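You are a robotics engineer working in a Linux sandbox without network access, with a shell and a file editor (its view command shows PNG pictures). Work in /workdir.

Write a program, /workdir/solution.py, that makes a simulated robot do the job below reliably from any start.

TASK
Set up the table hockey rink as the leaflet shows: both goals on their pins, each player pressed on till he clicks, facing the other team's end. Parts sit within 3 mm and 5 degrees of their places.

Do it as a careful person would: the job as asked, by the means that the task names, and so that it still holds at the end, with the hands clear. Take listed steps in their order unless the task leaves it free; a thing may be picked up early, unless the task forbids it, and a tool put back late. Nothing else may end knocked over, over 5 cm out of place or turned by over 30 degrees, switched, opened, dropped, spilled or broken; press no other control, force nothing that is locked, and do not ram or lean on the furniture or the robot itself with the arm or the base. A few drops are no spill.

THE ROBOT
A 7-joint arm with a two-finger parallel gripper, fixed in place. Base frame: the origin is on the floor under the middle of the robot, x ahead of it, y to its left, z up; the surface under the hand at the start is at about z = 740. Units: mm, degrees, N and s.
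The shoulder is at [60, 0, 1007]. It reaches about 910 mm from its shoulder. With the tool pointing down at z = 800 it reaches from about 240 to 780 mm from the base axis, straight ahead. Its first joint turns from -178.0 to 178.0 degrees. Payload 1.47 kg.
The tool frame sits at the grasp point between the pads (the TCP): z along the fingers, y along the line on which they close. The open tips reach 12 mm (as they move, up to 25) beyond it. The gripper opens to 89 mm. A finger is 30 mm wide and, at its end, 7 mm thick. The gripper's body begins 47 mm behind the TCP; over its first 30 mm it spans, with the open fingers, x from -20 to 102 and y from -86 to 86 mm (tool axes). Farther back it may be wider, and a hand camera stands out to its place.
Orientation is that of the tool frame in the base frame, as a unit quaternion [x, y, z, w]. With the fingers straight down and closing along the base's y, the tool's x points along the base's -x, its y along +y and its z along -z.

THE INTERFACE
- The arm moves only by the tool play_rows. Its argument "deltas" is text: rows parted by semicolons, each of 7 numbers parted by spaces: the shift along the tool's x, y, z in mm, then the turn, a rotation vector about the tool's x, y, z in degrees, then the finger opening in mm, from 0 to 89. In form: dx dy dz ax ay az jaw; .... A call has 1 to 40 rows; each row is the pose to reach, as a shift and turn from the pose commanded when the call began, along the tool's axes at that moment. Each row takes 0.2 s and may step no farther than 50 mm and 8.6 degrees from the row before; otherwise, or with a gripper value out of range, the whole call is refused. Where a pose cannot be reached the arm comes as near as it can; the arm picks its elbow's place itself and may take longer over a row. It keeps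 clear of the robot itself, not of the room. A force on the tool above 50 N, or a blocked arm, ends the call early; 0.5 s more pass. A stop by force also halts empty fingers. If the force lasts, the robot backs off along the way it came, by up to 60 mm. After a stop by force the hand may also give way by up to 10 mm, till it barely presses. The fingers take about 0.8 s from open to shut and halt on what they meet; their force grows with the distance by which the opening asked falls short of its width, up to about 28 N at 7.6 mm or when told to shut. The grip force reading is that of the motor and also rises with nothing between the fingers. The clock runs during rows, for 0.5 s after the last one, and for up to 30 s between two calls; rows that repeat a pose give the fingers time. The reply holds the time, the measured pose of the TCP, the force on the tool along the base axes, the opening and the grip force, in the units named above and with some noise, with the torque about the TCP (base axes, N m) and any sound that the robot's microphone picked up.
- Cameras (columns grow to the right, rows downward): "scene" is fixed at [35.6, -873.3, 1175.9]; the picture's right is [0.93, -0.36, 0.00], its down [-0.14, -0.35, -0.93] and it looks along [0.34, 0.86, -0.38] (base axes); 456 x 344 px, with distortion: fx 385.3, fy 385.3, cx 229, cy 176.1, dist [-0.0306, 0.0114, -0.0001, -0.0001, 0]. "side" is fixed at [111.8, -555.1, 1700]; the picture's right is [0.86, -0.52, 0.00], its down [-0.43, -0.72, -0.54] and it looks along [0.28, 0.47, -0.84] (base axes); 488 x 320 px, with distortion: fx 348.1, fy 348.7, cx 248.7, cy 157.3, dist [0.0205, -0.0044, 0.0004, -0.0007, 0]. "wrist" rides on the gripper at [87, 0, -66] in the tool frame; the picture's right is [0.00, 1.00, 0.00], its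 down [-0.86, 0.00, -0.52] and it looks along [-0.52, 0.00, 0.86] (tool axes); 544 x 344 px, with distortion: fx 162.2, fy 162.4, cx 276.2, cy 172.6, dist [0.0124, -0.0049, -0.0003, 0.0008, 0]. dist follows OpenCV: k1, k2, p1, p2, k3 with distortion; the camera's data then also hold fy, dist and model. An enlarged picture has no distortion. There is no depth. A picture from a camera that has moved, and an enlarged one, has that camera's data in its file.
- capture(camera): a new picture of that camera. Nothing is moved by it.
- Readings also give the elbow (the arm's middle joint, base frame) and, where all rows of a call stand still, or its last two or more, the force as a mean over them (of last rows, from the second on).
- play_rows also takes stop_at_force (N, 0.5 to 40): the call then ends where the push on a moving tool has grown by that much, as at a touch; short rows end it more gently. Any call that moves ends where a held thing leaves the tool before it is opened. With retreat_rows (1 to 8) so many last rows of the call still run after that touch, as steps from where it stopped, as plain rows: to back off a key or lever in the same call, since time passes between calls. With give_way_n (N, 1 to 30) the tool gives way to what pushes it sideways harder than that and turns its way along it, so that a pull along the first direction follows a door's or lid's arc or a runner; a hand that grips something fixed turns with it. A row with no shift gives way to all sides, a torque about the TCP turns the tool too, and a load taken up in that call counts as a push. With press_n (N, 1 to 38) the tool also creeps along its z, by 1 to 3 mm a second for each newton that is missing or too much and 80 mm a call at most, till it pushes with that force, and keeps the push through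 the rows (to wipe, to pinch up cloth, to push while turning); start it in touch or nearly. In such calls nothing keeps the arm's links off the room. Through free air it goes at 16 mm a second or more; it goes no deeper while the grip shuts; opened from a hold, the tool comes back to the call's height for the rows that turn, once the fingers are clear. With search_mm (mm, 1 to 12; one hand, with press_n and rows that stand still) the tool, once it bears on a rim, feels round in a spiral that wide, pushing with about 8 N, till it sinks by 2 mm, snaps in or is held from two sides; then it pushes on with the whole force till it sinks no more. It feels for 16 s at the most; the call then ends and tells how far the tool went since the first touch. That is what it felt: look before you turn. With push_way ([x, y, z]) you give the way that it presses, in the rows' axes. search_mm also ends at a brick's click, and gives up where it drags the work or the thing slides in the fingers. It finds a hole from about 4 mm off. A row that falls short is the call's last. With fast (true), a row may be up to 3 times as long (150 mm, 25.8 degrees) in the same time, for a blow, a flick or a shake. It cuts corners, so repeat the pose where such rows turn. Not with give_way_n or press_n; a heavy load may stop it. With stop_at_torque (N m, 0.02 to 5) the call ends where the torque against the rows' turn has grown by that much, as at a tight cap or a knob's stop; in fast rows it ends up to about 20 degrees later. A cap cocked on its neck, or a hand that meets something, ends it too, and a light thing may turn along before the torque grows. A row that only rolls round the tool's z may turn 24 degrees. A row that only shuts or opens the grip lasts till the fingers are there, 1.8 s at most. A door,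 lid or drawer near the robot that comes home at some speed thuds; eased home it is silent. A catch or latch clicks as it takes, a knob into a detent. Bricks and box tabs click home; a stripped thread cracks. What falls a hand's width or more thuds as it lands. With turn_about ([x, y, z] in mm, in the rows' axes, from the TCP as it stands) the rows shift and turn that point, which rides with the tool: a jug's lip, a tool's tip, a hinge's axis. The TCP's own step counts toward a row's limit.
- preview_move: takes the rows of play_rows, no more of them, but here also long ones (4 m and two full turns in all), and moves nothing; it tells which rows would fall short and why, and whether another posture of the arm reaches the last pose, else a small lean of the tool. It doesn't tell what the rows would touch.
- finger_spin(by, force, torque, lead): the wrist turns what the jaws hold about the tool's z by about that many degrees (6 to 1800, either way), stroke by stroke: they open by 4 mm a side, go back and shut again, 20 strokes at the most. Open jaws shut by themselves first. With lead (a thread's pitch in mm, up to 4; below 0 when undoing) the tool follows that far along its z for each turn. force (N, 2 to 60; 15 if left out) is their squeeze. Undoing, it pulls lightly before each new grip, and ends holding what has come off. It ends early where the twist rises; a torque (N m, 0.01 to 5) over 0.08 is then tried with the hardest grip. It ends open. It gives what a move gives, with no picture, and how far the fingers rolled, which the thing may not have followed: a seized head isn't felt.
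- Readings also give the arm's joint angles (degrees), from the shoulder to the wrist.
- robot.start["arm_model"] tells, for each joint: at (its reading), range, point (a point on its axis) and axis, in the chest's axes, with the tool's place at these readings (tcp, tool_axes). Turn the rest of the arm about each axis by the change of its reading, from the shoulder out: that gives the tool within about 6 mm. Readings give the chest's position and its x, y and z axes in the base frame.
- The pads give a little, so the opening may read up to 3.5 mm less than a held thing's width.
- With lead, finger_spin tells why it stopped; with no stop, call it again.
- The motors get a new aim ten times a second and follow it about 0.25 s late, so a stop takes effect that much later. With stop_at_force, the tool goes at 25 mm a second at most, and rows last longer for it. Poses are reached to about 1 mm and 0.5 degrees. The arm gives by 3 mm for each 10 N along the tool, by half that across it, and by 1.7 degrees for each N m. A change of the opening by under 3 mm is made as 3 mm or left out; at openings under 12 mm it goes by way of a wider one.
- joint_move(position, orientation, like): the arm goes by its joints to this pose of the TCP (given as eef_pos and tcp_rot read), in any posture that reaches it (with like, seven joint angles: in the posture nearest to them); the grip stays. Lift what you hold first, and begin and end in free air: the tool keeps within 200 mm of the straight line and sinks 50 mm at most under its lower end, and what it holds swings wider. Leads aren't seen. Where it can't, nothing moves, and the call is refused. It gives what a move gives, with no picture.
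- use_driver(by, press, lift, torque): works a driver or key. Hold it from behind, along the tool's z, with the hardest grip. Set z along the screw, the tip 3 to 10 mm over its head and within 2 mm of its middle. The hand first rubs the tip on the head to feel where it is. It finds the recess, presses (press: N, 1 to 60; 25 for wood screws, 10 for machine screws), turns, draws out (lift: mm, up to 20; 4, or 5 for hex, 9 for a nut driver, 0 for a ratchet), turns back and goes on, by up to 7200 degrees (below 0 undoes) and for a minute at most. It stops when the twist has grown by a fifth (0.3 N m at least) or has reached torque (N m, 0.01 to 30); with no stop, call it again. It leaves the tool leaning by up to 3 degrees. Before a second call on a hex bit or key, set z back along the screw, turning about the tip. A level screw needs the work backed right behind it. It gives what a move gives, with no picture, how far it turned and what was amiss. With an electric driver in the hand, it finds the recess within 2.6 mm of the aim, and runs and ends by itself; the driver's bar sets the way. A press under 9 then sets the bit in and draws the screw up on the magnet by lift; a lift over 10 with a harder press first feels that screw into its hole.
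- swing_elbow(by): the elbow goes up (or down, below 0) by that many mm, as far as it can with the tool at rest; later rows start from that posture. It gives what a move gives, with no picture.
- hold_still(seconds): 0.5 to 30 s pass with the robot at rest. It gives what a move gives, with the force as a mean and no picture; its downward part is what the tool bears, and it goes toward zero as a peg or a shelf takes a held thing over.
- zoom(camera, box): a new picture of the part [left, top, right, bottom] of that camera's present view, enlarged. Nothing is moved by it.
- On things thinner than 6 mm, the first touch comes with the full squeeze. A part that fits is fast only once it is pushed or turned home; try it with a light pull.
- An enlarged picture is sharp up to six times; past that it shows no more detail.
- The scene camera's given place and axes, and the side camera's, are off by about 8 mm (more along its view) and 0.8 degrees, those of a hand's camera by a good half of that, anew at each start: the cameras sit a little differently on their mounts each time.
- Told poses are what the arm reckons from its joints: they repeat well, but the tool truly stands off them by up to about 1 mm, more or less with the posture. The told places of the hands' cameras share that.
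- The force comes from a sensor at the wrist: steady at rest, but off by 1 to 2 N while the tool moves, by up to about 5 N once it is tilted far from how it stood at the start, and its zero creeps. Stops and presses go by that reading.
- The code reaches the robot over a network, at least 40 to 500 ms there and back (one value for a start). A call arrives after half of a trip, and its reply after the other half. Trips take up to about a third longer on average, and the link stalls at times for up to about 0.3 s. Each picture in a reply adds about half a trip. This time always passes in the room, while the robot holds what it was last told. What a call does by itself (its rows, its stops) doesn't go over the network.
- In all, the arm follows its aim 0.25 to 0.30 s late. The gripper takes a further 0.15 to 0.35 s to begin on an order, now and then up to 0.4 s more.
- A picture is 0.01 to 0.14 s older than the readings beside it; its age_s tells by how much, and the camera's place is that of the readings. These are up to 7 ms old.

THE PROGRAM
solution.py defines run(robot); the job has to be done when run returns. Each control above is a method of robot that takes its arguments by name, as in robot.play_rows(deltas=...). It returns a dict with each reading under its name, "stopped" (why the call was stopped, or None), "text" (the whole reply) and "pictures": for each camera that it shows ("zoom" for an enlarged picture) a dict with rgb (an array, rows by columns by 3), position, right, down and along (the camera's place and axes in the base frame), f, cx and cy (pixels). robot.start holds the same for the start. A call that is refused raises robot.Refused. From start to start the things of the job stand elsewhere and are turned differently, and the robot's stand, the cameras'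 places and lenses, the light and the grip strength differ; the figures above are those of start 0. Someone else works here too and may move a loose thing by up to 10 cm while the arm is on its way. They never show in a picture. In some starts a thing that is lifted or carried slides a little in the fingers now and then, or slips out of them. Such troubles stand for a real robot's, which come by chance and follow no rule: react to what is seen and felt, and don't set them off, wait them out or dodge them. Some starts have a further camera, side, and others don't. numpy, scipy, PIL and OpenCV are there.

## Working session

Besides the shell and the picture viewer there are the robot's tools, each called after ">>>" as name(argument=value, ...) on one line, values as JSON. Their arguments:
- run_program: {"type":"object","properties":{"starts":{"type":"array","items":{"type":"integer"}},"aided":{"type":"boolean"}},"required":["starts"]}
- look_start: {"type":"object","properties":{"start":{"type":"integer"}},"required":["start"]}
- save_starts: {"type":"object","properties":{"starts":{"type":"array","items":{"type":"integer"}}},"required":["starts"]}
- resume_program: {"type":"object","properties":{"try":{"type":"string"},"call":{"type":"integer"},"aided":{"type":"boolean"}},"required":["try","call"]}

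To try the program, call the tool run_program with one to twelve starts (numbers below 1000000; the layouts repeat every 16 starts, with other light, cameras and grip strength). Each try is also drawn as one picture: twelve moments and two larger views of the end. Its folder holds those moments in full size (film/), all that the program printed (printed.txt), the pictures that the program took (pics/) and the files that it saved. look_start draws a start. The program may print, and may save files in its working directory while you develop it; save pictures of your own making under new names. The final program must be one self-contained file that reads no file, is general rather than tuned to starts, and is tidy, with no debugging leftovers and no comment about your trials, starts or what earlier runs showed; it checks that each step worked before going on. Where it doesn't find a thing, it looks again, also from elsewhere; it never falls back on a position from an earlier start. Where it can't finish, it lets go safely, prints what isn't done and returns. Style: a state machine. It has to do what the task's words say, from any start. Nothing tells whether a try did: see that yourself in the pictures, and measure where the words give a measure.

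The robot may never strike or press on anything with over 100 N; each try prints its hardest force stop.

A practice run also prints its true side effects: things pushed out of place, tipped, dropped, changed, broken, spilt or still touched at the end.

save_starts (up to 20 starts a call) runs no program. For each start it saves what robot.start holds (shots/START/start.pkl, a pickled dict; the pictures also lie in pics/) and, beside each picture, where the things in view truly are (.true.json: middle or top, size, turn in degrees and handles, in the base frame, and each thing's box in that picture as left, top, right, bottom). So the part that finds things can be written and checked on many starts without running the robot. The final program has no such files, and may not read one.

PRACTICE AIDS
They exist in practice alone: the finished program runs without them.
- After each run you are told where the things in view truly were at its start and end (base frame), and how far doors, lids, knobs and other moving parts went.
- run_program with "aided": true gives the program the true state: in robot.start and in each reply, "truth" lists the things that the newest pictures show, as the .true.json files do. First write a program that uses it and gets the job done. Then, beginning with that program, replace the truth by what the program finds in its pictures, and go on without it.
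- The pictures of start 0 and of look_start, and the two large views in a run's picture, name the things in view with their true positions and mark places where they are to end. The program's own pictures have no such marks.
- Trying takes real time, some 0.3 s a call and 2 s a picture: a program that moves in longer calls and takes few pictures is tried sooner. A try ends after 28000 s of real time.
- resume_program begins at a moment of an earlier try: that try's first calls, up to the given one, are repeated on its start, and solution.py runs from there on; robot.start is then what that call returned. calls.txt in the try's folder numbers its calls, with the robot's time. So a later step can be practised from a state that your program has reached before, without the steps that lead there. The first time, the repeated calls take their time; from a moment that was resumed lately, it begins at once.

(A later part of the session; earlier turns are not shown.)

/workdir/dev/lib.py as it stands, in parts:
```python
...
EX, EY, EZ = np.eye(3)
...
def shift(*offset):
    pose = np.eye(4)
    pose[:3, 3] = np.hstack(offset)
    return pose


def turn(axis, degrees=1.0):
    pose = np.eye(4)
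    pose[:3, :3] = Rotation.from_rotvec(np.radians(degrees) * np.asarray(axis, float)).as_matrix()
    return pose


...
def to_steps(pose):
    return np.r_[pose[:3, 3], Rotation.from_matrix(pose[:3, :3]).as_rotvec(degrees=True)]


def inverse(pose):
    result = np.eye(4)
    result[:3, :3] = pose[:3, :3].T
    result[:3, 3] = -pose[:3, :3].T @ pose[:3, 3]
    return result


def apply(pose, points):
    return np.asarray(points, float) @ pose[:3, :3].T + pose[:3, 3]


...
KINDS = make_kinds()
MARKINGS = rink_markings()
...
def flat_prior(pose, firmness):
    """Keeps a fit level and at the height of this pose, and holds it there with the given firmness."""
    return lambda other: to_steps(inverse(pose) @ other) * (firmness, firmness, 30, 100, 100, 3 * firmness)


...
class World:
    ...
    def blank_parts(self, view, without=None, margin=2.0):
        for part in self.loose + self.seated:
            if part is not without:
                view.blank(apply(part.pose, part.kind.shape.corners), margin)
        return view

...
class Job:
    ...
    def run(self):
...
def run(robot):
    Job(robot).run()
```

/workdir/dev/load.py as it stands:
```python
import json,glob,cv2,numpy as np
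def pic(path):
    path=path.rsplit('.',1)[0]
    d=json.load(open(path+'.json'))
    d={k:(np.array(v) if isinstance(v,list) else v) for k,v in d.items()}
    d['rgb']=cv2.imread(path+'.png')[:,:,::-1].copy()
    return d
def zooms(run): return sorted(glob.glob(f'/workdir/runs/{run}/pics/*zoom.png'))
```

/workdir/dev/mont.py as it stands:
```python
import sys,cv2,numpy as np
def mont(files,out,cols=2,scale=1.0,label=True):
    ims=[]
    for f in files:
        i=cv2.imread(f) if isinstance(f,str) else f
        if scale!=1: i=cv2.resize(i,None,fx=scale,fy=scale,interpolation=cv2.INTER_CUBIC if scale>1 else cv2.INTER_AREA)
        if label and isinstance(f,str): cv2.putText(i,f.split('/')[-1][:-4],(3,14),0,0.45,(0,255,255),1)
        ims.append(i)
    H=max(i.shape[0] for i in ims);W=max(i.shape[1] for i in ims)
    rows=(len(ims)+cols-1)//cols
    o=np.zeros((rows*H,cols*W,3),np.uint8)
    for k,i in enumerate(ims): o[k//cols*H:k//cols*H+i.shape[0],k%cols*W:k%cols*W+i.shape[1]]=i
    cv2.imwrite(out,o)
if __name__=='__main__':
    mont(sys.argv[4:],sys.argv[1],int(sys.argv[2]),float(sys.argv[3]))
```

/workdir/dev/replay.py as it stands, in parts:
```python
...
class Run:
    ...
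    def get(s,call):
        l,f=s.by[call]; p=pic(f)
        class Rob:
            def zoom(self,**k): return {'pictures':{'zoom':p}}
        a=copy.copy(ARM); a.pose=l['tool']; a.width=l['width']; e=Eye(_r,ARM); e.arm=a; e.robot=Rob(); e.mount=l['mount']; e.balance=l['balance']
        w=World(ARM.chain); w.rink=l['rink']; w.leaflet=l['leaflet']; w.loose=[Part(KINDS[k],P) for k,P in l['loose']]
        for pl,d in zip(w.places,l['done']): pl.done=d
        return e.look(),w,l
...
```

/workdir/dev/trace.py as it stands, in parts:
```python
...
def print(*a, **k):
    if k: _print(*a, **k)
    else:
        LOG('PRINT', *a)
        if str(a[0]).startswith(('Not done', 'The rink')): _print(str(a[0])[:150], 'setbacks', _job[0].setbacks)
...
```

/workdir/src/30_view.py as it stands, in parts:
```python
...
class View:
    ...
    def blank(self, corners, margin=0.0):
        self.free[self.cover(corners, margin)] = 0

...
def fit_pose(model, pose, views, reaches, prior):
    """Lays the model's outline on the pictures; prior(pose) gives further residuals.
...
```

```bash
cd /workdir && cat src/40_arm.py src/45_eye.py
```

```text
# ---------------------------------------------------------------- the arm

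SHOULDER = np.array([60.0, 0.0, 1007.0])
WIDE_OPEN, BUMP_FORCE = 89.0, 9.0


class Setback(Exception):
    """A step did not work."""


class Shortfall(Setback):
    """The arm does not get there from its present posture."""


def bearing(point):
    return heading(np.asarray(point)[:2] - SHOULDER[:2])


def span(point):
    return float(np.linalg.norm(np.asarray(point)[:2] - SHOULDER[:2]))


def around_base(angle, distance, z):
    return np.r_[SHOULDER[:2] + distance * turn(EZ, angle)[:2, 0], z]


def pointing_down(yaw, lean=0.0):
    """Tool orientation with the camera on the side yaw; a lean swings the fingers toward that side."""
    return turn(EZ, yaw) @ turn(EX, 180) @ turn(EY, lean)


def yaw_of(tool):
    """Yaw of the upright tool orientation that is nearest to this one."""
    return np.degrees(np.arctan2(tool[1, 0] + tool[0, 1], tool[0, 0] - tool[1, 1]))


def twist_of(tool):
    """How far the camera side is turned away from pointing outward; the last joint turns against it."""
    return wrap(yaw_of(tool) - bearing(tool[:3, 3]))


def blend(start, end, fractions, sweep):
    """Tool poses between two, turning the way that keeps the last joint within its range.

    The way is straight or, with sweep, goes round the base."""
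    ends = np.array([(*p[:3, 3], bearing(p[:3, 3]), span(p[:3, 3]), bearing(p[:3, 3]) + twist_of(p))
                     for p in (start, end)])
    first, last = (turn(EZ, -yaw) @ at(pose, 0) for yaw, pose in zip(ends[:, 5], (start, end)))
    lean = to_steps(inverse(first) @ last)[3:]
    poses = []
    for t in fractions:
        x, y, z, angle, distance, yaw = (1 - t) * ends[0] + t * ends[1]
        poses.append(at(turn(EZ, yaw) @ first @ turn(t * lean), around_base(angle, distance, z) if sweep else (x, y, z)))
    return poses


def subdivide(poses, step, angle, sweep=False):
    """The path through the poses, after the first, in steps of at most so many mm and degrees."""
    path = []
    for start, end in zip(poses, poses[1:]):
        probes = blend(start, end, np.linspace(0, 1, 5), sweep)
        gaps = np.array([np.linalg.norm(to_steps(inverse(a) @ b).reshape(2, 3), axis=1)
                         for a, b in zip(probes, probes[1:])])
        count = max(1, int(np.ceil(len(gaps) * (gaps / (step, angle)).max())))
        path += blend(start, end, np.arange(1, count + 1) / count, sweep)
    return path


def tip_length(opening):
    """How far the finger tips reach beyond the TCP; they swing on an arc."""
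    return np.sqrt(54.7 ** 2 - (opening / 2 - 9.5) ** 2) - 30


def gripper_boxes(opening):
    """Finger tips, fingers, knuckles, links, body (two), back box, camera and flange as (low, high) in the tool frame."""
    tip, half = tip_length(opening), opening / 2
    return np.array([((-15, -half - 7, tip - 17), (15, half + 7, tip)),
                     ((-15, -half - 15, tip - 45), (15, half + 15, tip - 17)),
                     ((-18, -half - 30, -47), (18, half + 30, tip - 45)),
                     ((-20, -half - 42, -97), (20, half + 42, -47)),
                     ((-26, -49, -85), (26, 49, -47)),
                     ((-39, -50, -160), (39, 50, -85)),
                     ((-58, -20, -130), (-25, 20, -84)),
                     ((20, -19, -138), (105, 19, -57)),
                     ((-56, -56, -290), (56, 56, -160))])


def corners_of(box):
    return np.array(list(itertools.product(*np.transpose(box))))


class Chain:
    """The arm's joints: tells beforehand which poses it reaches, elbow up, and where its links then are."""

    ELBOW, WRIST, MOVING = 3, 5, [0, 1, 3, 4, 5, 6]

    def __init__(self, start, tool):
        model = start["arm_model"]
        self.zero, self.tool = np.array(model["at"]), tool
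        self.points = np.array(model["point"]) + start["chest position"]
        self.axes = np.array([unit(axis) for axis in model["axis"]])
        self.low, self.high = np.array(model["range"]).T + [[5], [-5]]
        self.low[[1, self.ELBOW, self.WRIST]] = -45, 38, 6
        self.high[self.ELBOW] += 2

    def forward(self, angles):
        frame = np.tile(np.eye(4), (len(angles), 1, 1))
        step, points, axes = frame.copy(), [], []
        for point, axis, change in zip(self.points, self.axes, np.radians(angles - self.zero).T):
            points.append(frame[:, :3, :3] @ point + frame[:, :3, 3])
            axes.append(frame[:, :3, :3] @ axis)
            step[:, :3, :3] = Rotation.from_rotvec(np.outer(change, axis)).as_matrix()
            step[:, :3, 3] = point - step[:, :3, :3] @ point
            frame = frame @ step
        return frame @ self.tool, np.stack(points, 1), np.stack(axes, 1)

    def solve(self, poses):
        """For each pose the joint angles, whether they reach it, and the places of the joints."""
        poses, lever = np.array(poses), 200.0
        angles = np.array([(bearing(p[:3, 3]), 20, 0, 100, 0, 70, -twist_of(p)) for p in poses])
        for _ in range(24):
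            angles = np.clip(angles, self.low, self.high)
            tools, points, axes = self.forward(angles)
            tilt = Rotation.from_matrix(poses[:, :3, :3] @ tools[:, :3, :3].transpose(0, 2, 1)).as_rotvec()
            errors = np.c_[poses[:, :3, 3] - tools[:, :3, 3], lever * tilt]
            rates = np.concatenate([np.cross(axes, tools[:, None, :3, 3] - points), lever * axes], 2)[:, self.MOVING]
            change = np.linalg.solve(rates @ rates.transpose(0, 2, 1) + 60 * np.eye(6), rates @ errors[..., None])[..., 0]
            angles[:, self.MOVING] += np.degrees(change / np.maximum(1, np.abs(change).max(1, keepdims=True) / 0.4))
        return angles, np.linalg.norm(errors, axis=1) < 1.0, points


class Arm:
    """Moves the tool to poses in the base frame and keeps the last readings."""

    def __init__(self, robot):
        self.robot = robot
        self.opening, self.clicks = WIDE_OPEN, 0
        self.note(robot.start)
        self.chain = Chain(robot.start, self.pose)

    def note(self, reply):
        self.pose = shift(reply["eef_pos"])
        self.pose[:3, :3] = Rotation.from_quat(reply["tcp_rot"]).as_matrix()
        self.angles, self.elbow = np.array(reply["joint angles"]), reply["elbow"]
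        self.width, self.stopped = reply["width"], reply["stopped"]
        self.force = np.array(reply.get("mean force", reply["wrist_force"]), float)
        self.clicks += any(sound in str(reply.get("heard")) for sound in ("snap", "click"))

    def rows(self, origin, path):
        return ";".join(" ".join(f"{v:.3f}" for v in (*to_steps(inverse(origin) @ pose), self.opening))
                        for pose in path)

    def play(self, path, **options):
        """Follows the path and comes to rest; tells whether it got through."""
        path = path + path[-1:] * 2
        origin = self.pose
        while path:
            count = next((k for k, pose in enumerate(path[:40])
                          if np.linalg.norm(to_steps(inverse(origin) @ pose)[3:]) > 150), min(len(path), 40))
            self.note(self.robot.play_rows(deltas=self.rows(origin, path[:count]), **options))
            origin, path = path[count - 1], path[count:]
            if self.stopped or not self.is_at(origin, 20):
                return False
        return True

    def is_at(self, pose, within):
        error = to_steps(inverse(self.pose) @ pose)
        return np.linalg.norm(error[:3]) < within and np.linalg.norm(error[3:]) < max(within / 2, 1.0)

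    def follow(self, path, guarded=False):
        """Follows a path that should be free; after a bump it goes back a little the way it came."""
        trail = [self.pose] + path
        through = self.play(path, **({"stop_at_force": BUMP_FORCE} if guarded else {}))
        if "left the tool" in str(self.stopped):
            raise Setback("the part has slipped out")
        if self.stopped or np.linalg.norm(self.force) > BUMP_FORCE:
            trail = subdivide(trail, 6, 1.5)
            here = int(np.argmin([np.linalg.norm(to_steps(inverse(self.pose) @ pose)) for pose in trail]))
            self.play(subdivide([self.pose, *trail[max(here - 5, 0):here + 1][::-1]], 6, 1.5))
            raise Setback("the hand touched something")
        if not through:
            raise Shortfall("the arm fell short")

    def move(self, *poses, step=30.0, within=2.5):
        self.follow(subdivide([self.pose, *poses], step, 7.5))
        self.settle(poses[-1], within)

    def settle(self, pose, within):
        for _ in range(2):
            if not self.is_at(pose, within):
                self.follow(subdivide([self.pose, pose], 10, 7.5))
        if not self.is_at(pose, 4):
            raise Shortfall("the arm fell short")

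    def feel(self, *poses, force, step):
        """Goes through the poses; tells whether it touched something on the way."""
        self.play(subdivide([self.pose, *poses], step, 3), stop_at_force=force)
        return bool(self.stopped)

    def nudge(self, offset):
        self.play(subdivide([self.pose, shift(offset) @ self.pose], 6, 7.5))

    def grip(self, opening):
        self.opening = opening
        self.play([self.pose] * 2)

    def jump(self, pose):
        """Goes to the pose by the joints, into the elbow-up posture."""
        self.note(self.robot.joint_move(position=pose[:3, 3].tolist(),
                                        orientation=Rotation.from_matrix(pose[:3, :3]).as_quat().tolist(),
                                        like=self.chain.solve([pose])[0][0].tolist()))

    @property
    def is_turned_over(self):
        """Whether the shoulder joints have gone round, so that the first nears its end straight ahead."""
        return abs(self.angles[2]) > 90

    def raise_elbow(self):
        if self.chain.solve([self.pose])[2][0, Chain.ELBOW, 2] - self.elbow[2] > 25:
            self.note(self.robot.swing_elbow(by=250))
# ---------------------------------------------------------------- the hand camera

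class Eye:
    """Takes pictures with the hand camera and learns how that camera really sits on its mount."""

    def __init__(self, robot, arm):
        self.robot, self.arm = robot, arm
        picture = robot.start["pictures"]["wrist"]
        self.told = inverse(arm.pose) @ camera_pose(picture)
        self.focal, self.centre = picture["f"], np.array([picture["cx"], picture["cy"]])
        self.size = np.array(picture["rgb"].shape[1::-1], float)
        self.mount, self.balance = np.eye(4), np.ones(3)

    @property
    def in_tool(self):
        return self.told @ self.mount

    def look(self, point=None, extent=None):
        """The whole view, or so many mm around a point; what the gripper hides is blanked."""
        corner, size = np.zeros(2), self.size
        if point is not None:
            seen = apply(inverse(self.arm.pose @ self.in_tool), point)
            depth = max(seen[2], 10.0)
            size = self.size * np.clip(self.focal * extent * np.linalg.norm(seen) / depth ** 2 / self.size[1], 1 / 6, 1)
            corner = np.clip(self.centre + self.focal * seen[:2] / depth - size / 2, 0, self.size - size)
        reply = self.robot.zoom(camera="wrist", box=np.r_[corner, corner + size].round(2).tolist())
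        view = View(reply["pictures"]["zoom"], self.mount, self.balance)
        boxes = gripper_boxes(np.clip(self.arm.width, 0, WIDE_OPEN))
        for box, side in itertools.product(boxes[:3], (1, -1)):
            finger = corners_of(box)
            finger[:, 1] = side * np.maximum(finger[:, 1], self.arm.width / 2)
            view.blank(apply(self.arm.pose, finger))
        for box in boxes[3:6]:
            view.blank(apply(self.arm.pose, corners_of(box)))
        return view

    def calibrate(self, views, rink, reaches):
        """Fits the camera's mount and the rink's pose together to views of the markings; returns that pose."""
        for reach in reaches:
            found = [edges for edges in (find_edges(view, MARKINGS, rink, reach) for view in views) if edges]
            if not found:
                break
            weights = np.concatenate([edges.weights for edges in found])

            def changed(steps):
                return self.mount @ from_steps(steps[:6]), moved(rink, np.r_[steps[6:9], 0, 0, steps[9]], np.zeros(3))

            def misses(mount, pose):
                return np.concatenate([edges.misses(inverse(edges.view.told @ mount) @ pose) for edges in found])

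            def residuals(steps):
                mount, pose = changed(steps)
                return np.r_[soft * misses(mount, pose), to_steps(mount) * (0.3, 0.3, 0.3, 2, 2, 2), 0.02 * steps]

            for scale in (1.0, 0.6, 0.4):
                soft = soften(misses(self.mount, rink), weights, scale * max(reach, 1.5))
                self.mount, rink = changed(solve_step(residuals, 10))
            for view in views:
                view.pose = view.told @ self.mount
        return rink

    def balance_on(self, views, rink):
        """Takes the colour cast from the ice, which is neutral."""
        spots = apply(rink, np.stack(np.meshgrid(np.arange(-130, 131, 13), np.arange(-110, 111, 11), 0), -1)[:, :, 0])
        colours = np.vstack([view.sample(view.rgb, view.project(spots)).reshape(-1, 3) for view in views])
        colours = colours[(colours.min(1) > 70) & (colours.max(1) < 240)]
        if len(colours) > 50:
            self.balance = self.balance / np.clip(np.median(colours / colours.mean(1, keepdims=True), 0), 0.85, 1.15)


# ---------------------------------------------------------------- finding the rink and the leaflet

def flat_prior(pose, firmness):
    """Keeps a fit level and at the height of this pose, and holds it there with the given firmness."""
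    return lambda other: to_steps(inverse(pose) @ other) * (firmness, firmness, 30, 100, 100, 3 * firmness)


def team_ends(view, rink):
    """Above zero if the handles and the discs have the colours that this pose of the rink asks for."""
    spots = [(team, corners.mean(0) + (np.sign(corners[0, 0]) * 12, 0, 3)) for team, corners in HANDLES]
    spots += [(team, (side * x, side * y, 0)) for side, team in SIDES for x, y in RED_PINS]
    redness = cv2.GaussianBlur((view.maps[RED] - view.maps[BLUE]) * view.free, (0, 0), 2)
    values = view.sample(redness, view.project(apply(rink, [[point for _, point in spots]])))[0]
    return float(values @ [1 if team == RED else -1 for team, _ in spots])


def search_rink(view, level):
    """The pose of the rink that fits the picture best, and its support."""
    cell, half = 6.0, 56
    grid = np.stack(np.meshgrid(np.arange(-450, 1250, cell), np.arange(-1100, 1100, cell), level), -1)[:, :, 0]
    pixels = view.project(grid)
    free = view.sample(view.free, pixels)
    merit = np.dstack([(2 * view.sample(view.maps[WHITE], pixels) - 1) * free,
                       view.sample(view.maps[CREASE], pixels) * free])
    local = np.abs(np.stack(np.meshgrid(*[cell * np.arange(-half, half + 1)] * 2), -1))
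    crease = np.linalg.norm(local - (177.5, 0), axis=2) < 37
    inside, near = (np.all(local < RINK_HALF + extra, axis=2) for extra in (0, 40))
    template = np.dstack([1.0 * (inside & ~crease) - 1.0 * (near & ~inside), 12.0 * crease]).astype(np.float32)
    guesses = []
    for yaw in range(0, 180, 3):
        turned = cv2.warpAffine(template, cv2.getRotationMatrix2D((half, half), -yaw, 1), template.shape[:2])
        _, score, _, (column, row) = cv2.minMaxLoc(cv2.matchTemplate(merit, turned, cv2.TM_CCORR))
        guesses.append((score, shift(grid[row + half, column + half]) @ turn(EZ, yaw)))
    fits = [fit_pose(MARKINGS, guess @ turn(EZ, flip), [view], (20, 14, 9, 5, 3), flat_prior(guess @ turn(EZ, flip), 0))
            for _, guess in sorted(guesses, key=lambda guess: -guess[0])[:4] for flip in (0, 180)]
    rink, support = max(fits, key=lambda fit: fit[1])
    return (rink if team_ends(view, rink) > 0 else rink @ turn(EZ, 180)), support


def leaflet_pose(behind, offset, distance, yaw):
    """Frame at the middle of the leaflet's lower edge, x along that edge and y up the sheet."""
    return behind @ shift(offset, distance, -ICE_HEIGHT) @ turn(EZ, yaw) @ turn(EX, 90 - LEAFLET_LEAN)


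def search_leaflet(view, behind):
    """The leaflet's pose and how clearly its outline stands out; behind is the rink's frame with y away."""
    half = LEAFLET_WIDTH / 2

    def outline(inset):
        return np.vstack([np.linspace((-half + 10, inset, 0), (half - 10, inset, 0), 30)]
                         + [np.linspace((x, 10, 0), (x, 170, 0), 15) for x in (inset - half, half - inset)])

    r, g, b = np.moveaxis(view.rgb, -1, 0)
    paleness = cv2.dilate(b / (r + 15) * ramp(g, 30, 90), np.ones((2, 2)))
    slides = np.arange(-300, 301, 4.0)
    best = (0.0, None)
    for distance, yaw in itertools.product(range(150, 331, 4), range(-16, 17, 2)):
        pose = leaflet_pose(behind, 0, distance, yaw)
        inner, outer = (view.project(apply(pose, outline(inset) + slides[:, None, None] * EX)) for inset in (5, -6))
        rise = (view.sample(paleness, inner) - view.sample(paleness, outer)) * view.sample(view.free, outer)
        scores = np.clip(rise / 0.15, -0.5, 1).mean(1)
        if scores.max() > best[0]:
            best = (float(scores.max()), pose @ shift(slides[scores.argmax()], 0, 0))
    return best[1], best[0]
```

```bash
cd /workdir && cat src/50_world.py src/60_plan.py; cat dev/build.sh dev/trace.py dev/show.sh dev/ed.py
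```

```text
# ---------------------------------------------------------------- what is known of the table

@dataclass(eq=False)
class Place:
    """Where a part belongs, in the rink's frame."""
    kind: Kind
    pose: np.ndarray
    step: int
    done: bool = False
    tries: int = 0

    def __str__(self):
        return f"{self.kind.name} at ({self.pose[0, 3]:.0f}, {self.pose[1, 3]:.0f}) on the rink"


@dataclass(eq=False)
class Load:
    """A part in the fingers, with its pose in the tool frame."""
    kind: Kind
    pose: np.ndarray


def sheet(pose, width):
    return apply(pose, np.vstack([segment((-width / 2, y, 0), (width / 2, y, 0), 20)
                                  for y in np.linspace(0, LEAFLET_LENGTH, 16)]))


def distance_to_boxes(points, boxes):
    gaps = np.maximum(np.maximum(boxes[:, 0] - points[:, None], points[:, None] - boxes[:, 1]), 0)
    return np.sqrt((gaps ** 2).sum(2).min(initial=1e4))


class World:
    """Loose parts, spots that need a closer look, spots with unknown things, and tool poses that failed."""

    COLUMN = np.vstack([np.c_[disc(*SHOULDER[:2], 75, 16), np.full(16, z)] for z in range(740, 1100, 30)])
    LINK_RADIUS = 55.0

    def __init__(self, chain):
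        self.chain = chain
        self.rink = self.leaflet = None
        self.loose, self.unclear, self.unknown, self.failed = [], [], [], []
        self.places = [Place(kind, pose, number) for number, step in enumerate(leaflet_steps()) for kind, pose in step]

    @property
    def ice(self):
        return self.rink[2, 3]

    @property
    def table(self):
        return self.ice - ICE_HEIGHT

    @property
    def behind(self):
        """The rink's frame, turned so that y points away from the robot."""
        return self.rink @ turn(EZ, 0 if apply(inverse(self.rink), SHOULDER)[1] < 0 else 180)

    @property
    def seated(self):
        return [Part(place.kind, self.rink @ place.pose) for place in self.places if place.done]

    def level(self, points):
        """Height of the surface under the points."""
        on_ice = np.all(np.abs(apply(inverse(self.rink), points)[..., :2]) < RINK_HALF, axis=-1)
        return np.where(on_ice, self.ice, self.table)

    def obstacles(self, without=None):
        leaflet = (sheet(leaflet_pose(self.behind, 0, 165, 0), 800) if self.leaflet is None
                   else sheet(self.leaflet, LEAFLET_WIDTH + 20))
        parts = [apply(part.pose, part.kind.filling) for part in self.loose + self.seated if part is not without]
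        others = [ball(point + 15 * EZ, 25) for point in self.unknown]
        return np.vstack([apply(self.rink, RINK_OBSTACLES), leaflet, *parts, *others])

    def failures(self, tool):
        return sum(np.abs(to_steps(inverse(other) @ tool)).max() < 10 for other in self.failed)

    def clearance(self, poses, opening, without=None, load=None):
        """How far the arm and its load stay from everything at each tool pose; below zero if it is out of reach."""
        _, reached, joints = self.chain.solve(poses)
        cloud, boxes = self.obstacles(without), gripper_boxes(opening)
        links = np.linspace(joints[:, Chain.WRIST], joints[:, Chain.ELBOW], 5)
        gaps = np.minimum(cKDTree(cloud).query(links)[0], links[..., 2] - self.ice - BOARD_HEIGHT).min(0) - self.LINK_RADIUS
        gaps[~reached] = -1
        cloud, corners = np.r_[cloud, self.COLUMN], np.vstack([corners_of(box) for box in boxes[1:]])
        for index in np.flatnonzero(gaps > 0):
            near, outer = apply(inverse(poses[index]), cloud), apply(poses[index], corners)
            near = near[(np.abs(near[:, :2]).max(1) < 145) & (near[:, 2] < 110)]
            gaps[index] = min(gaps[index], distance_to_boxes(near, boxes), (outer[:, 2] - self.level(outer)).min())
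            if load:
                gaps[index] = min(gaps[index], distance_to_boxes(apply(inverse(load.pose), near), load.kind.shape.box[None]))
        return gaps

    def blank_parts(self, view, without=None, margin=2.0):
        for part in self.loose + self.seated:
            if part is not without:
                view.blank(apply(part.pose, part.kind.shape.corners), margin)
        return view

    def blank_around(self, view, point, without=None):
        """A copy of the view without the things that could be taken for a part at this point, or hide it."""
        view = self.blank_parts(view.fork(), without)
        if self.level(point) == self.table:
            view.blank(apply(self.rink, corners_of([(*-RINK_HALF, -ICE_HEIGHT), (*RINK_HALF, BOARD_HEIGHT)])))
            for _, corners in HANDLES:
                view.blank(apply(self.rink, corners), 1.0)
        return view

    def blobs(self, view):
        """Red and blue patches that nothing known accounts for, as (colour, point, mask), largest first."""
        view = self.blank_parts(view.fork(), margin=6.0)
        for _, corners in HANDLES:
            view.blank(apply(self.rink, corners), 4.0)
        for colour, outline in MARKINGS.patches:
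            if colour in (RED, BLUE):
                view.blank(apply(self.rink, np.c_[outline, np.zeros(len(outline))]), 3.0)
        if self.leaflet is not None:
            view.blank(apply(self.leaflet, corners_of([(-LEAFLET_WIDTH / 2, 0, 0), (LEAFLET_WIDTH / 2, LEAFLET_LENGTH, 0)])))
        found = []
        for colour in (RED, BLUE):
            strong = (view.maps[colour] * view.free > 0.5).astype(np.uint8)
            count, labels = cv2.connectedComponents(cv2.dilate(strong, np.ones((5, 5))))
            for label in range(1, count):
                pixels = np.argwhere((labels == label) & (strong > 0))[:, ::-1]
                point = view.on_level(pixels.mean(0), self.ice + 14)
                point = view.on_level(pixels.mean(0), self.level(point) + 14)
                depth = apply(inverse(view.pose), point)[2]
                area = len(pixels) * depth ** 3 / view.focal ** 2 / np.linalg.norm(point - view.pose[:3, 3])
                nearby = np.all(np.abs(apply(inverse(self.rink), point)[:2]) < (700, 480))
                if 50 < area < 3000 and nearby and 110 < span(point) < 1000 and view.steepness(point) > 25:
                    found.append((area, colour, point, labels == label))
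        return [blob[1:] for blob in sorted(found, key=lambda blob: -blob[0])]
# ---------------------------------------------------------------- planning

SEAT, RIGHT, SHIFT = "seat", "stand up", "bring nearer"
TIP_GAP, APPROACH, LIFT, LEAST_GAP = 2.5, 55.0, 40.0, 1.0


@dataclass(eq=False)
class Grasp:
    """A way to take a part: to seat it, to stand it up on the ice, or only to lay it on the ice."""
    purpose: str
    tool: np.ndarray
    opening: float
    load: Load
    cost: float

    @property
    def approach(self):
        return self.tool @ shift(0, 0, -APPROACH)

    @property
    def way(self):
        return [self.tool @ shift(0, 0, -back) for back in (0, 15, 32, APPROACH)] + [raised(self.tool, LIFT)]


def crowding(gap):
    return max(0.0, 8.0 - gap) ** 2 / 12


def top_grasps(part):
    opening = WIDE_OPEN if part.kind.is_goal else 42.0
    for side in (0, 180):
        tool = part.pose @ shift(part.kind.crown) @ pointing_down(side)
        tool = at(pointing_down(yaw_of(tool)), tool[:3, 3])
        yield Grasp(SEAT, tool, opening, Load(part.kind, inverse(tool) @ part.pose), side / 180)


def leaning_grasp(part, level, purpose, yaw, lean, skew, cost, waist=None):
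    """The grasp with the camera toward yaw; the closing fingers will turn the part by the skew."""
    waist = apply(part.pose, part.kind.waist) if waist is None else waist
    tool, tip = pointing_down(yaw + skew, lean), tip_length(20)
    sine, cosine = np.sin(np.radians(lean)), np.cos(np.radians(lean))
    tool = at(tool, waist - apply(tool, (-8 * sine, 0, tip - 10)))
    tool[2, 3] = max(tool[2, 3] - 4, level + TIP_GAP + tip * cosine + 15 * abs(sine))
    seen = apply(inverse(tool) @ part.pose, part.kind.filling)
    between = seen[(np.abs(seen[:, 0]) < 19) & (seen[:, 2] < tip + 3), 1]
    tool = tool @ shift(0, (between.min() + between.max()) / 2, 0)
    opening = min(4 * np.ceil((np.ptp(between) + 12) / 4), WIDE_OPEN)
    pose = inverse(tool) @ shift(waist) @ turn(EZ, skew) @ shift(-waist) @ part.pose
    seen = apply(pose, part.kind.filling)
    between = seen[(np.abs(seen[:, 0]) < 15) & (seen[:, 2] < tip), 1]
    load = Load(part.kind, shift(0, -(between.min() + between.max()) / 2, 0) @ pose)
    return Grasp(purpose, tool, opening, load, cost + abs(skew) / 8)


def direct_grasps(part, level):
    """Grasps that bring the part a step on: onto its pins if it stands, else onto its feet."""
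    if is_upright(part.pose):
        return list(top_grasps(part))
    up = part.pose[:3, 2]
    yaws = [heading(up)] if abs(up[2]) < 0.7 else [heading(part.pose[:3, 0]) + side for side in (0, 180)]
    return [leaning_grasp(part, level, RIGHT, yaw, lean, skew, cost) for yaw in yaws
            for lean, cost in ((-20, 0), (-28, 0.5), (-10, 0.7)) for skew in (0, -14, 14)]


def shifting_grasps(part, level, off_centre):
    """Grasps from all sides, for parts that are far, near or hemmed in."""
    lying = not is_upright(part.pose) and abs(part.pose[2, 2]) < 0.7
    lengthwise = part.pose[:3, 2 if lying else 1]
    crosswise = unit(np.cross(EZ, lengthwise))
    along, across = (0,), (0,)
    if off_centre:
        along, across = (-18, 18) if part.kind.is_goal else (-16, -30, 8) if lying else (-8, 8), (-9, 9)
    holds = [(quarter, apply(part.pose, part.kind.waist) + offset * lengthwise, abs(offset) / 15, (0, -15, 15, -30, 30))
             for quarter in (0, 2) for offset in along]
    holds += [(quarter, part.middle + offset * crosswise, 3 * (not part.kind.is_goal), (0, -8, 8))
              for quarter in (1, 3) for offset in across]
    return [leaning_grasp(part, level, SHIFT, heading(lengthwise) + 90 * quarter, lean, skew, 8 + cost + abs(lean) / 20, hold)
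            for quarter, hold, cost, skews in holds for skew in skews for lean in range(-60, 61, 15)]


def usable(world, part, grasps, near=None):
    """The grasps that are in reach and clear of other things, best first; those like the tool pose near come earlier."""
    good = []
    for opening in {grasp.opening for grasp in grasps}:
        group = [grasp for grasp in grasps if grasp.opening == opening]
        gaps = world.clearance([pose for grasp in group for pose in grasp.way], opening, part)
        for grasp, gap in zip(group, gaps.reshape(len(group), -1).min(1)):
            if gap > LEAST_GAP and (failures := world.failures(grasp.tool)) < 2:
                detour = 0 if near is None else np.linalg.norm(to_steps(inverse(near) @ grasp.tool)[3:])
                good.append((grasp.cost + crowding(gap) + min(detour / 4, 3) + 4 * failures, grasp))
    return [grasp for _, grasp in sorted(good, key=lambda entry: entry[0])]


def free_spots(world, without, count=14):
    """Points on the ice with much room around them, spread over the rink."""
    grid = np.stack(np.meshgrid(np.arange(-200, 201, 8.0), np.arange(-100, 101, 8.0), 0), -1).reshape(-1, 3)
    spots, cloud = apply(world.rink, grid), world.obstacles(without)
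    tall = cloud[cloud[:, 2] > world.ice + BOARD_HEIGHT + 5]
    room = np.minimum(cKDTree(cloud[:, :2]).query(spots[:, :2])[0], cKDTree(tall[:, :2]).query(spots[:, :2])[0] - 15)
    room = np.minimum(room, cKDTree(MARKINGS.points[MARKINGS.colours == BLACK]).query(grid)[0] + 16)
    chosen = []
    while len(chosen) < count and room.max() > 28:
        chosen.append(spots[room.argmax()])
        room[np.linalg.norm(spots - chosen[-1], axis=1) < 40] = 0
    return chosen


def resting_attitude(load, tool, purpose):
    """How the load is to be set down: as it hangs from the tool, or turned toward upright."""
    attitude = at(tool @ load.pose, 0)
    if purpose == SHIFT:
        return attitude
    up = attitude[:3, 2]
    if up[2] < -0.7:
        return turn(tool[:3, 1], 90) @ attitude
    return turn(unit(np.cross(up, EZ) + 1e-9), angle_between(up, EZ)) @ attitude


def staging_pose(world, load, attitude, opening, without=None):
    """Where on the ice to set the load down so that the next grasp is easy; None if there is no room."""
    poses = [resting_pose(load.kind.shape, turn(EZ, yaw) @ attitude, spot, world.ice)
             for spot in free_spots(world, without) for yaw in range(0, 360, 20)]
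    tools = [pose @ inverse(load.pose) for pose in poses]
    ways = [way for tool in tools for way in (tool, raised(tool, 35), tool @ shift(0, 0, -45))]
    gaps = world.clearance(ways, opening, without, load).reshape(-1, 3).min(1) if poses else []
    angles = world.chain.solve(tools)[0] if poses else []
    options = [(crowding(gap - 4) + max(0, abs(q[6]) - 135) / 15 + max(0, 60 - q[3]) / 10 + max(0, 35 - q[5]) / 10
                + span(pose[:3, 3]) / 600 + 4 * world.failures(tool), pose)
               for pose, tool, gap, q in zip(poses, tools, gaps, angles) if gap > 3]
    best = (np.inf, None)
    for cost, pose in sorted(options, key=lambda option: option[0])[:25]:
        if cost < best[0]:
            following = usable(world, without, direct_grasps(Part(load.kind, pose), world.ice)[::3 - 2 * is_upright(pose)])
            best = min(best, (cost + following[0].cost if following else np.inf, pose), key=lambda option: option[0])
    return best[1]


def seating_works(world, grasp, place, part):
    tool = world.rink @ place.pose @ inverse(grasp.load.pose)
    return world.clearance([raised(tool, up) for up in (0, 25, 50, 80)], grasp.opening, part).min() > LEAST_GAP


def plan_grasp(world, part, place, near=None):
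    """The best grasp of the part that can also be carried through; None if there is none."""
    level = float(world.level(part.middle))
    for family in (direct_grasps, partial(shifting_grasps, off_centre=False), partial(shifting_grasps, off_centre=True)):
        for grasp in usable(world, part, family(part, level), near)[:6]:
            if grasp.purpose == SEAT:
                if seating_works(world, grasp, place, part):
                    return grasp
            elif staging_pose(world, grasp.load, resting_attitude(grasp.load, grasp.tool, grasp.purpose),
                              grasp.opening, part) is not None:
                return grasp
    return None


def route(world, start, end, opening, load=None):
    """Poses that lead from start to end over everything on the table, as low as is safe; None if there are none."""
    gaps = world.clearance([start, end], opening, load=load)
    need = min(15.0, gaps[gaps > 0].min(initial=15.0) - 0.5)

    def lifted(pose, z):
        options = [at(pose, around_base(bearing(pose[:3, 3]), span(pose[:3, 3]) - back, max(z, pose[2, 3])))
                   for back in (0, 30, -30, 70, -70, 120)]
        return options[int(np.argmax(world.chain.solve(options)[1]))]

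    best = (0.0, None)
    for height in (0, 110, 145, 180, 230, 290)[int(np.linalg.norm(end[:2, 3] - start[:2, 3]) > 60):]:
        first, last = (lifted(pose, world.table + height) for pose in (start, end))
        middle = blend(first, last, [0.5], True)[0]
        upright = [at(pointing_down(yaw_of(pose)), around_base(bearing(pose[:3, 3]), np.clip(span(pose[:3, 3]), 330, 500), pose[2, 3]))
                   for pose in (first, middle, last)]
        for between in ([], upright[1:2], upright[::2]):
            way = [first, *between, last, end]
            path = subdivide([start, *way], 20, 10, True)
            leaving = 8 if gaps[0] > 0 else 45
            path = [pose for pose in path if np.linalg.norm(pose[:2, 3] - start[:2, 3]) > 8
                    or abs(pose[2, 3] - start[2, 3]) > leaving]
            gap = world.clearance(path + [end], opening, load=load).min()
            if gap >= need:
                return way
            best = max(best, (gap, way), key=lambda option: option[0])
    return best[1]


def viewpoint(world, camera, point, height, twists=(0, 90, -90), backs=range(-200, 400, 25)):
    """A tool pose that shows the point above the fingers, from as steeply as the arm can."""
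    options = []
    for twist, back in itertools.product(twists, backs):
        position = around_base(bearing(point), max(span(point) - back, 1), world.table + height)
        yaw = bearing(point) + twist
        ahead = np.degrees(np.arctan2((point - position) @ turn(EZ, yaw)[:3, 0], height))
        tool = pointing_down(yaw, np.clip(ahead + 18, -10, 60))
        options.append((abs(back) + abs(twist), at(tool, position - apply(tool, camera[:3, 3]))))
    return first_free(world, [tool for _, tool in sorted(options, key=lambda option: option[0])])


def first_free(world, tools):
    """The first of the tool poses that is easily reached and well clear of everything."""
    angles = world.chain.solve(tools)[0]
    easy = (world.clearance(tools, WIDE_OPEN) > 30) & (angles[:, 3] > 50) & (angles[:, 1] > -35) & (angles[:, 5] > 15)
    if not easy.any():
        raise Setback("there is nowhere to look from")
    return tools[int(np.argmax(easy))]
#!/bin/bash
# usage: build.sh [survey|full|final]
cd /workdir; cat src/[0-9]*.py > dev/lib.py
case "$1" in
 final) python3 -c "
import glob
open('solution.py','w').write('\n\n\n'.join(open(f).read().strip('\n') for f in sorted(glob.glob('src/[0-9]*.py')))+'\n')";;
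 survey|full) (cat dev/lib.py; echo "STAGE='$1'"; cat dev/trace.py) > solution.py;;
esac


# ================================================================ development tracing
import functools, pickle, time as _time
np.set_printoptions(precision=1, suppress=True, linewidth=200)
_log = open('trace.txt', 'w'); _rec = []; _n = {'call': 0, 'pic': 0, 't': 0.0}
def LOG(*a): print(f"[{_n['call']} {_n['t']:.0f}s]", *a, file=_log, flush=True)
def _d(p): return f"{p.kind.name} {p.middle} up{p.pose[:3,2].round(2).tolist()} x{p.pose[:3,0].round(2).tolist()} s{p.support:.2f} o{p.overlap:.0f}"
def _wrap(owner, name, after=None, before=None):
    f = owner[name] if isinstance(owner, dict) else getattr(owner, name)
    @functools.wraps(f)
    def g(*a, **k):
        b = before(*a, **k) if before else None
        r = f(*a, **k)
        if after: after(r, b, *a, **k)
        return r
    if isinstance(owner, dict): owner[name] = g
    else: setattr(owner, name, g)
class _Robot:
    def __init__(s, r): s._r = r
    def __getattr__(s, k):
        f = getattr(s._r, k)
        if k in ('start', 'Refused'): return f
        def g(**kw):
            _n['call'] += 1
            r = f(**kw)
            _n['t'] = r.get('time', _n['t'])
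            if k != 'zoom':
                extra = [l[:170] for l in r['text'].split('\n') if not l.startswith(('time', 'eef', 'tcp', 'wrist_f', 'mean', 'moment', 'width', 'grip_f', 'joint a', 'elbow', 'chest', 'stops so', 'joints allow', 'stopped in row')) and l.strip()]
                st = r['stopped']
                LOG('   ', k[:5], np.array(r['eef_pos']), 'w', r['width'], 'F', np.array(r.get('mean force', r['wrist_force'])), 'q', np.array(r['joint angles']).round().astype(int).tolist(), ('TOUCH' if st and 'as much as was asked' in st else 'STOP ' + st[:150] if st else ''), extra or '')
            return r
        return g
def _snap(job):
    w = job.world
    return dict(call=_n['call'], mount=job.eye.mount, balance=job.eye.balance, rink=w.rink, leaflet=w.leaflet, tool=job.arm.pose, width=job.arm.width,
                loose=[(p.kind.name, p.pose) for p in w.loose], done=[p.done for p in w.places], unclear=list(w.unclear),
                load=job.load and (job.load.kind.name, job.load.pose), place=job.place and w.places.index(job.place))
_job = []
def _looked(r, b, *a, **k):
    _rec.append(_snap(_job[0])); pickle.dump(_rec, open('looks.pkl', 'wb'))
_wrap(Eye, 'look', _looked)
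for _s in 'find_rink calibrate find_leaflet survey choose approach take set_down carry_to_pins seat press_in_grip press_on_head inspect recover final_check finish'.split():
    _wrap(Job, _s, before=lambda j, _s=_s: LOG('==', _s, *([j.place, j.grasp.purpose, f'tw{twist_of(j.grasp.tool):.0f} lean{angle_between(j.grasp.tool[:3,2],-EZ):.0f} op{j.grasp.opening:.0f} c{j.grasp.cost:.1f}'] if _s in ('approach', 'take') else [])))
_G = globals()
_wrap(_G, 'search_rink', lambda r, b, *a: LOG('rink', to_steps(r[0]), round(r[1], 2)))
_wrap(_G, 'search_leaflet', lambda r, b, v, beh: LOG('leaflet', r[0] is not None and to_steps(inverse(beh) @ r[0] @ turn(EX, -63)), round(r[1], 2)))
_wrap(Eye, 'calibrate', lambda r, b, e, *a: LOG('calib', to_steps(r), to_steps(e.mount)))
_wrap(Job, 'identify', lambda r, b, j, p, c: LOG('identify', p, _d(r), 'OK' if r.trusted else 'NO', f'{_time.process_time()-b:.1f}s'), lambda *a: _time.process_time())
_wrap(Job, 'scan', lambda r, b, j: LOG('scan', len(j.world.loose), 'loose', np.array(j.world.unclear).round().tolist()))
_wrap(Job, 'look_again', lambda r, b, j, p: LOG('look_again', r, to_steps(inverse(b) @ p.pose)), lambda j, p: p.pose)
_wrap(Job, 'measure_load', lambda r, b, j, v: LOG('load', round(r, 2), to_steps(j.load.pose @ inverse(b)), 'w', j.arm.width), lambda j, v: j.load.pose)
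_wrap(Job, 'aim', lambda r, b, j: LOG('aim', to_steps(inverse(j.world.rink @ j.place.pose) @ r), 'held', to_steps(inverse(r) @ j.arm.pose @ j.load.pose)))
_wrap(Job, 'after_setback', before=lambda j, s: LOG('SETBACK in', s.__name__, __import__('sys').exc_info()[1]))
_fit = fit_pose
def fit_pose(model, pose, views, reaches, prior):
    r = _fit(model, pose, views, reaches, prior)
    who = __import__('sys')._getframe(1).f_code.co_name
    if who in ('inspect', 'rink_has_moved', 'aim', 'find_rink'): LOG('fit', who, to_steps(inverse(pose) @ r[0]), round(r[1], 2))
    return r
_track = track
def track(shape, pose, view, prior):
    r = _track(shape, pose, view, prior)
    if __import__('sys')._getframe(1).f_code.co_name == 'inspect': LOG('fit inspect', to_steps(inverse(pose) @ r[0]), round(r[1], 2))
    return r
_wrap(Job, 'retire', before=lambda j, t: LOG('RETIRE', j.arm.angles))
_print = print
def print(*a, **k):
    if k: _print(*a, **k)
    else:
        LOG('PRINT', *a)
        if str(a[0]).startswith(('Not done', 'The rink')): _print(str(a[0])[:150], 'setbacks', _job[0].setbacks)
def _leaf(r, b, j):
    if j.world.leaflet is not None: j.eye.look(apply(j.world.leaflet, (0, 150, 0)), 250)
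_wrap(Job, 'find_leaflet', _leaf)
def run(robot):
    job = Job(_Robot(robot)); _job.append(job)
    pickle.dump(dict(robot.start, pictures={'wrist': robot.start['pictures']['wrist']}), open('start.pkl', 'wb'))
    if STAGE == 'survey': job.choose = lambda: None
    try: job.run()
    finally: pickle.dump(_snap(job), open('end.pkl', 'wb')); LOG('cpu', round(_time.process_time()))
#!/bin/bash
# show.sh run [from] [to] [all]: compact trace
f=$(ls -d /workdir/runs/$1 /workdir/runs/$1* 2>/dev/null | head -1)/trace.txt
awk -v a=${2:-0} -v b=${3:-99999} '{n=substr($1,2)+0} n>=a && n<=b' $f | sed -E 's/^\[([0-9]+) [0-9]+s\]/\1/; s/ +/ /g; s/\[ /[/g; s/-0\. /0 /g; s/\. / /g; s/ on the rink//' | if [ -z "$4" ]; then grep -vE '^[0-9]+ (play_|swing|joint) .*\] *$'; else cat; fi | cut -c1-230
def sub(p, old, new):
    s=open(p).read(); assert s.count(old)==1,(p,old[:60],s.count(old)); open(p,'w').write(s.replace(old,new))
def between(p,a,b,new):
    s=open(p).read(); i=s.index(a); j=s.index(b,i); open(p,'w').write(s[:i]+new+s[j:])
J,P,A,W,V,S,E,K=['/workdir/src/'+n+'.py' for n in ('70_job','60_plan','40_arm','50_world','30_view','35_search','45_eye','25_kit')]
```

```bash
cd /workdir && ls runs | tail -20; for f in runs/015*/trace.txt; do grep -h 'fit rink_has_moved' $f | sed -E 's/.*\[ *([^]]*)\] ([0-9.]+)$/\1 \2/' | awk -v n=$f '{d=sqrt($1*$1+$2*$2); if(d>m)m=d; if(s==""||$7<s)s=$7; c++; if(d>1.5)k++} END{print n, c, "maxd", m, "n>1.5", k, "minsup", s}'; done; cat dev/yaws.py; cat dev/replay.py
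```

```text
012_start10
012_start11
012_start2
012_start3
012_start4
012_start5
012_start6
012_start7
012_start8
012_start9
013_start9
014_start0
015_start24
015_start28
015_start29
015_start3
015_start30
015_start31
015_start6
015_start9
runs/015_start24/trace.txt 51 maxd 3.45254 n>1.5 10 minsup 0.02
runs/015_start28/trace.txt 19 maxd 1.80278 n>1.5 1 minsup 0.17
runs/015_start29/trace.txt 21 maxd 0.860233 n>1.5  minsup 0.24
runs/015_start3/trace.txt 21 maxd 1.30384 n>1.5  minsup 0.13
runs/015_start30/trace.txt 20 maxd 0.921954 n>1.5  minsup 0.3
runs/015_start31/trace.txt 20 maxd 1.10454 n>1.5  minsup 0.16
runs/015_start6/trace.txt 21 maxd 0.921954 n>1.5  minsup 0.17
runs/015_start9/trace.txt 2 maxd 0.905539 n>1.5  minsup 0.36
import re,glob,sys
for f in sorted(glob.glob(f'/workdir/runs/{sys.argv[1]}*/trace.txt')):
    out=[]; cur=[]
    for l in open(f):
        m=re.search(r'aim \[.*?\] held \[(.*?)\]',l)
        if m: cur=['h'+m[1].split()[-1]]
        m=re.search(r'fit inspect \[(.*?)\] ([\d.]+)',l)
        if m: cur.append(m[1].split()[-1])
        m=re.search(r'PRINT (red|blue) (\w+) at \((-?\d+).*set',l)
        if m: out.append(f"{m[1][0]}{m[2][0]}{m[3]}:"+'/'.join(cur))
    print(f.split('/')[-2],' '.join(out))
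import sys,pickle,glob,os
sys.path.insert(0,'/workdir/dev')
from lib import *
from load import pic
from mont import mont
np.set_printoptions(precision=1,suppress=True,linewidth=170)
class R: pass
_r=R(); _r.start=pickle.load(open('/workdir/shots/0/start.pkl','rb')); ARM=Arm(_r)
class Run:
    def __init__(s,name):
        s.dir=sorted(glob.glob(f'/workdir/runs/{name}*'),key=len)[0]; s.looks=pickle.load(open(s.dir+'/looks.pkl','rb'))
        s.files=sorted(glob.glob(s.dir+'/pics/*zoom.png'),key=lambda f:int(os.path.basename(f).split('_')[0]))
        s.by={l['call']:(l,f) for l,f in zip(s.looks,s.files)}
    def get(s,call):
        l,f=s.by[call]; p=pic(f)
        class Rob:
            def zoom(self,**k): return {'pictures':{'zoom':p}}
        a=copy.copy(ARM); a.pose=l['tool']; a.width=l['width']; e=Eye(_r,ARM); e.arm=a; e.robot=Rob(); e.mount=l['mount']; e.balance=l['balance']
        w=World(ARM.chain); w.rink=l['rink']; w.leaflet=l['leaflet']; w.loose=[Part(KINDS[k],P) for k,P in l['loose']]
        for pl,d in zip(w.places,l['done']): pl.done=d
        return e.look(),w,l
def draw(view,items,s=1.0,gain=1.0):
    im=np.clip(view.rgb*gain*(0.6+0.4*view.free[...,None]),0,255).astype(np.uint8)[:,:,::-1]
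    im=cv2.resize(im,None,fx=s,fy=s,interpolation=cv2.INTER_CUBIC)
    for model,pose in items:
        e=find_edges(view,model,pose,0.8)
        if e:
            for p,w in zip(view.project(apply(pose,e.points)),e.weights):
                cv2.circle(im,tuple(((p+0.5)*s-0.5).round().astype(int).tolist()),1,(0,255,0) if w>0.4 else (255,0,255),-1)
    return im
```

```bash
cd /workdir/dev && python3 yaws.py 015 2>&1 | head -90
```

```text
015_start24 rg-158:h0.3/-0.9 bg158:h0.5/0.6/0.7 rs85:h0.6/-0./0.2 rs-85:h0.7/-0.6/-0.9 rs-35:h0.2/-0.6/-0.3
015_start28 bg158:h-0.8/-1.4/-1. rg-158:h0.1/-0.9 rs85:h0.5/-0./-0.2 rs-85:h0.4/-0.3/-0.3 rs-35:h0.2/-0.9/-0.8 bs35:h0.1/-0.4/-0.7 bs-85:h-0.1/0.6/0.5 bs85:h0.3/-0.3
015_start29 rg-158:h-0.3/-0.6/-0.5 bg158:h-1.1/0.6/-0.1 rs85:h0.2/-0.2/-0.2 rs-85:h0.4/-0.4/-0.4 rs-35:h0./0.1/-0.1 bs-85:h0.2/0.6/0.4 bs85:h0.4/-0.2 bs35:h0./-0.4/-0.1
015_start3 bg158:h-0.6/2.1/2.3 rg-158:h1.1/-1.9/-1.4 rs85:h0.7/0.3/0.5 rs-85:h-0.2/0.5/0.6 rs-35:h1./0.7 bs-85:h0.2/-0.3/-0.1 bs85:h0.2/-0.1/0. bs35:h0.3/2.4/2.4
015_start30 rg-158:h-0.1/-0.9/-0.5 bg158:h-0.2/1.8/2.4 rs-85:h-0./-0.4/-0.3 rs-35:h0./-0.2/-0.4 rs85:h0.4/-0.1/0.1 bs35:h0.1/0.6/0.6 bs85:h-0.1/1.1/1.3 bs-85:h-0./1./1.1
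015_start31 bg158:h0.3/0.4 rg-158:h0.3/-1.9/-1.9 rs85:h0.2/-0.3/-0.4 rs-35:h-0.1/0.1/0.2 rs-85:h0./0.2/0.3 bs85:h0./-0.6/-0.6 bs-85:h0.1/-0.3/-0.2 bs35:h0.4/-0.2
015_start6 bg158:h0.2/2.1/2.3 rg-158:h0.4/-1.4/-1.4 rs-85:h0.1/-0.1 rs85:h0.5/-0.2/-0.3 rs-35:h0.1/-0.4/-0.2 bs-85:h0.1/-0. bs85:h0.3/-0.2 bs35:h-0.2/0.4/0.6
015_start9 
```

```bash
cd /workdir/dev && cat > trink.py <<'EOF'
from replay import *
import re
from multiprocessing import Pool
def work(name):
    rng=np.random.default_rng(1); run=Run(name); out=[]
    calls=[int(l[1:].split()[0]) for l in open(run.dir+'/trace.txt') if 'fit rink_has_moved' in l]
    for c in calls[:22]:
        if c not in run.by: continue
        v,w,l=run.get(c)
        if l['load']: v.blank(apply(l['tool']@l['load'][1],KINDS[l['load'][0]].shape.corners),3)
        v=w.blank_parts(v)
        def chk(r):
            p,s=fit_pose(MARKINGS,r,[v],(6,3,1.5),flat_prior(r,0)); return s,np.abs(to_steps(inverse(r)@p)).max()
        out.append(('0',)+chk(w.rink))
        for k in range(3):
            a=rng.uniform(0,360); d=rng.uniform(8,100)
            out.append(('any',)+chk(w.rink@turn(EZ,a)@shift(d,0,0)@turn(EZ,-a)))
        out.append(('x',)+chk(w.rink@shift(rng.uniform(8,100),0,0)))
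    return out
if __name__=='__main__':
    names=[os.path.basename(d) for d in sorted(glob.glob('/workdir/runs/015*')) if '24' not in d]
    res=sum(Pool(4).map(work,names),[])
    for k in ('0','any','x'):
        a=np.array([r[1:] for r in res if r[0]==k])
        print(k,len(a),'sup pct',np.percentile(a[:,0],[0,5,25,50,75,95,100]).round(2).tolist(),[(t,round(float(np.mean((a[:,0]<t)|(a[:,1]>3))),2)) for t in (0.12,0.15,0.2,0.25,0.3)])
EOF
nproc; ./build.sh full; time python3 trink.py; grep -c 'look_again False' ../runs/01[2-5]*/trace.txt
```

```text
2
0 124 sup pct [0.13, 0.21, 0.43, 0.55, 0.61, 0.77, 0.85] [(0.12, 0.0), (0.15, 0.01), (0.2, 0.05), (0.25, 0.06), (0.3, 0.07)]
any 372 sup pct [0.01, 0.02, 0.03, 0.06, 0.11, 0.39, 0.85] [(0.12, 0.95), (0.15, 0.97), (0.2, 0.99), (0.25, 0.99), (0.3, 0.99)]
x 124 sup pct [0.02, 0.04, 0.07, 0.1, 0.14, 0.21, 0.62] [(0.12, 0.78), (0.15, 0.9), (0.2, 0.97), (0.25, 0.99), (0.3, 0.99)]
../runs/012_start0/trace.txt:0
../runs/012_start1/trace.txt:0
../runs/012_start10/trace.txt:0
../runs/012_start11/trace.txt:0
../runs/012_start2/trace.txt:0
../runs/012_start3/trace.txt:8
../runs/012_start4/trace.txt:0
../runs/012_start5/trace.txt:0
../runs/012_start6/trace.txt:0
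../runs/012_start7/trace.txt:1
../runs/012_start8/trace.txt:0
../runs/012_start9/trace.txt:0
../runs/013_start9/trace.txt:0
../runs/015_start24/trace.txt:0
../runs/015_start28/trace.txt:0
../runs/015_start29/trace.txt:0
../runs/015_start3/trace.txt:0
../runs/015_start30/trace.txt:0
../runs/015_start31/trace.txt:1
../runs/015_start6/trace.txt:0
../runs/015_start9/trace.txt:7
real	0m12.200s
user	0m22.427s
sys	0m0.356s
```

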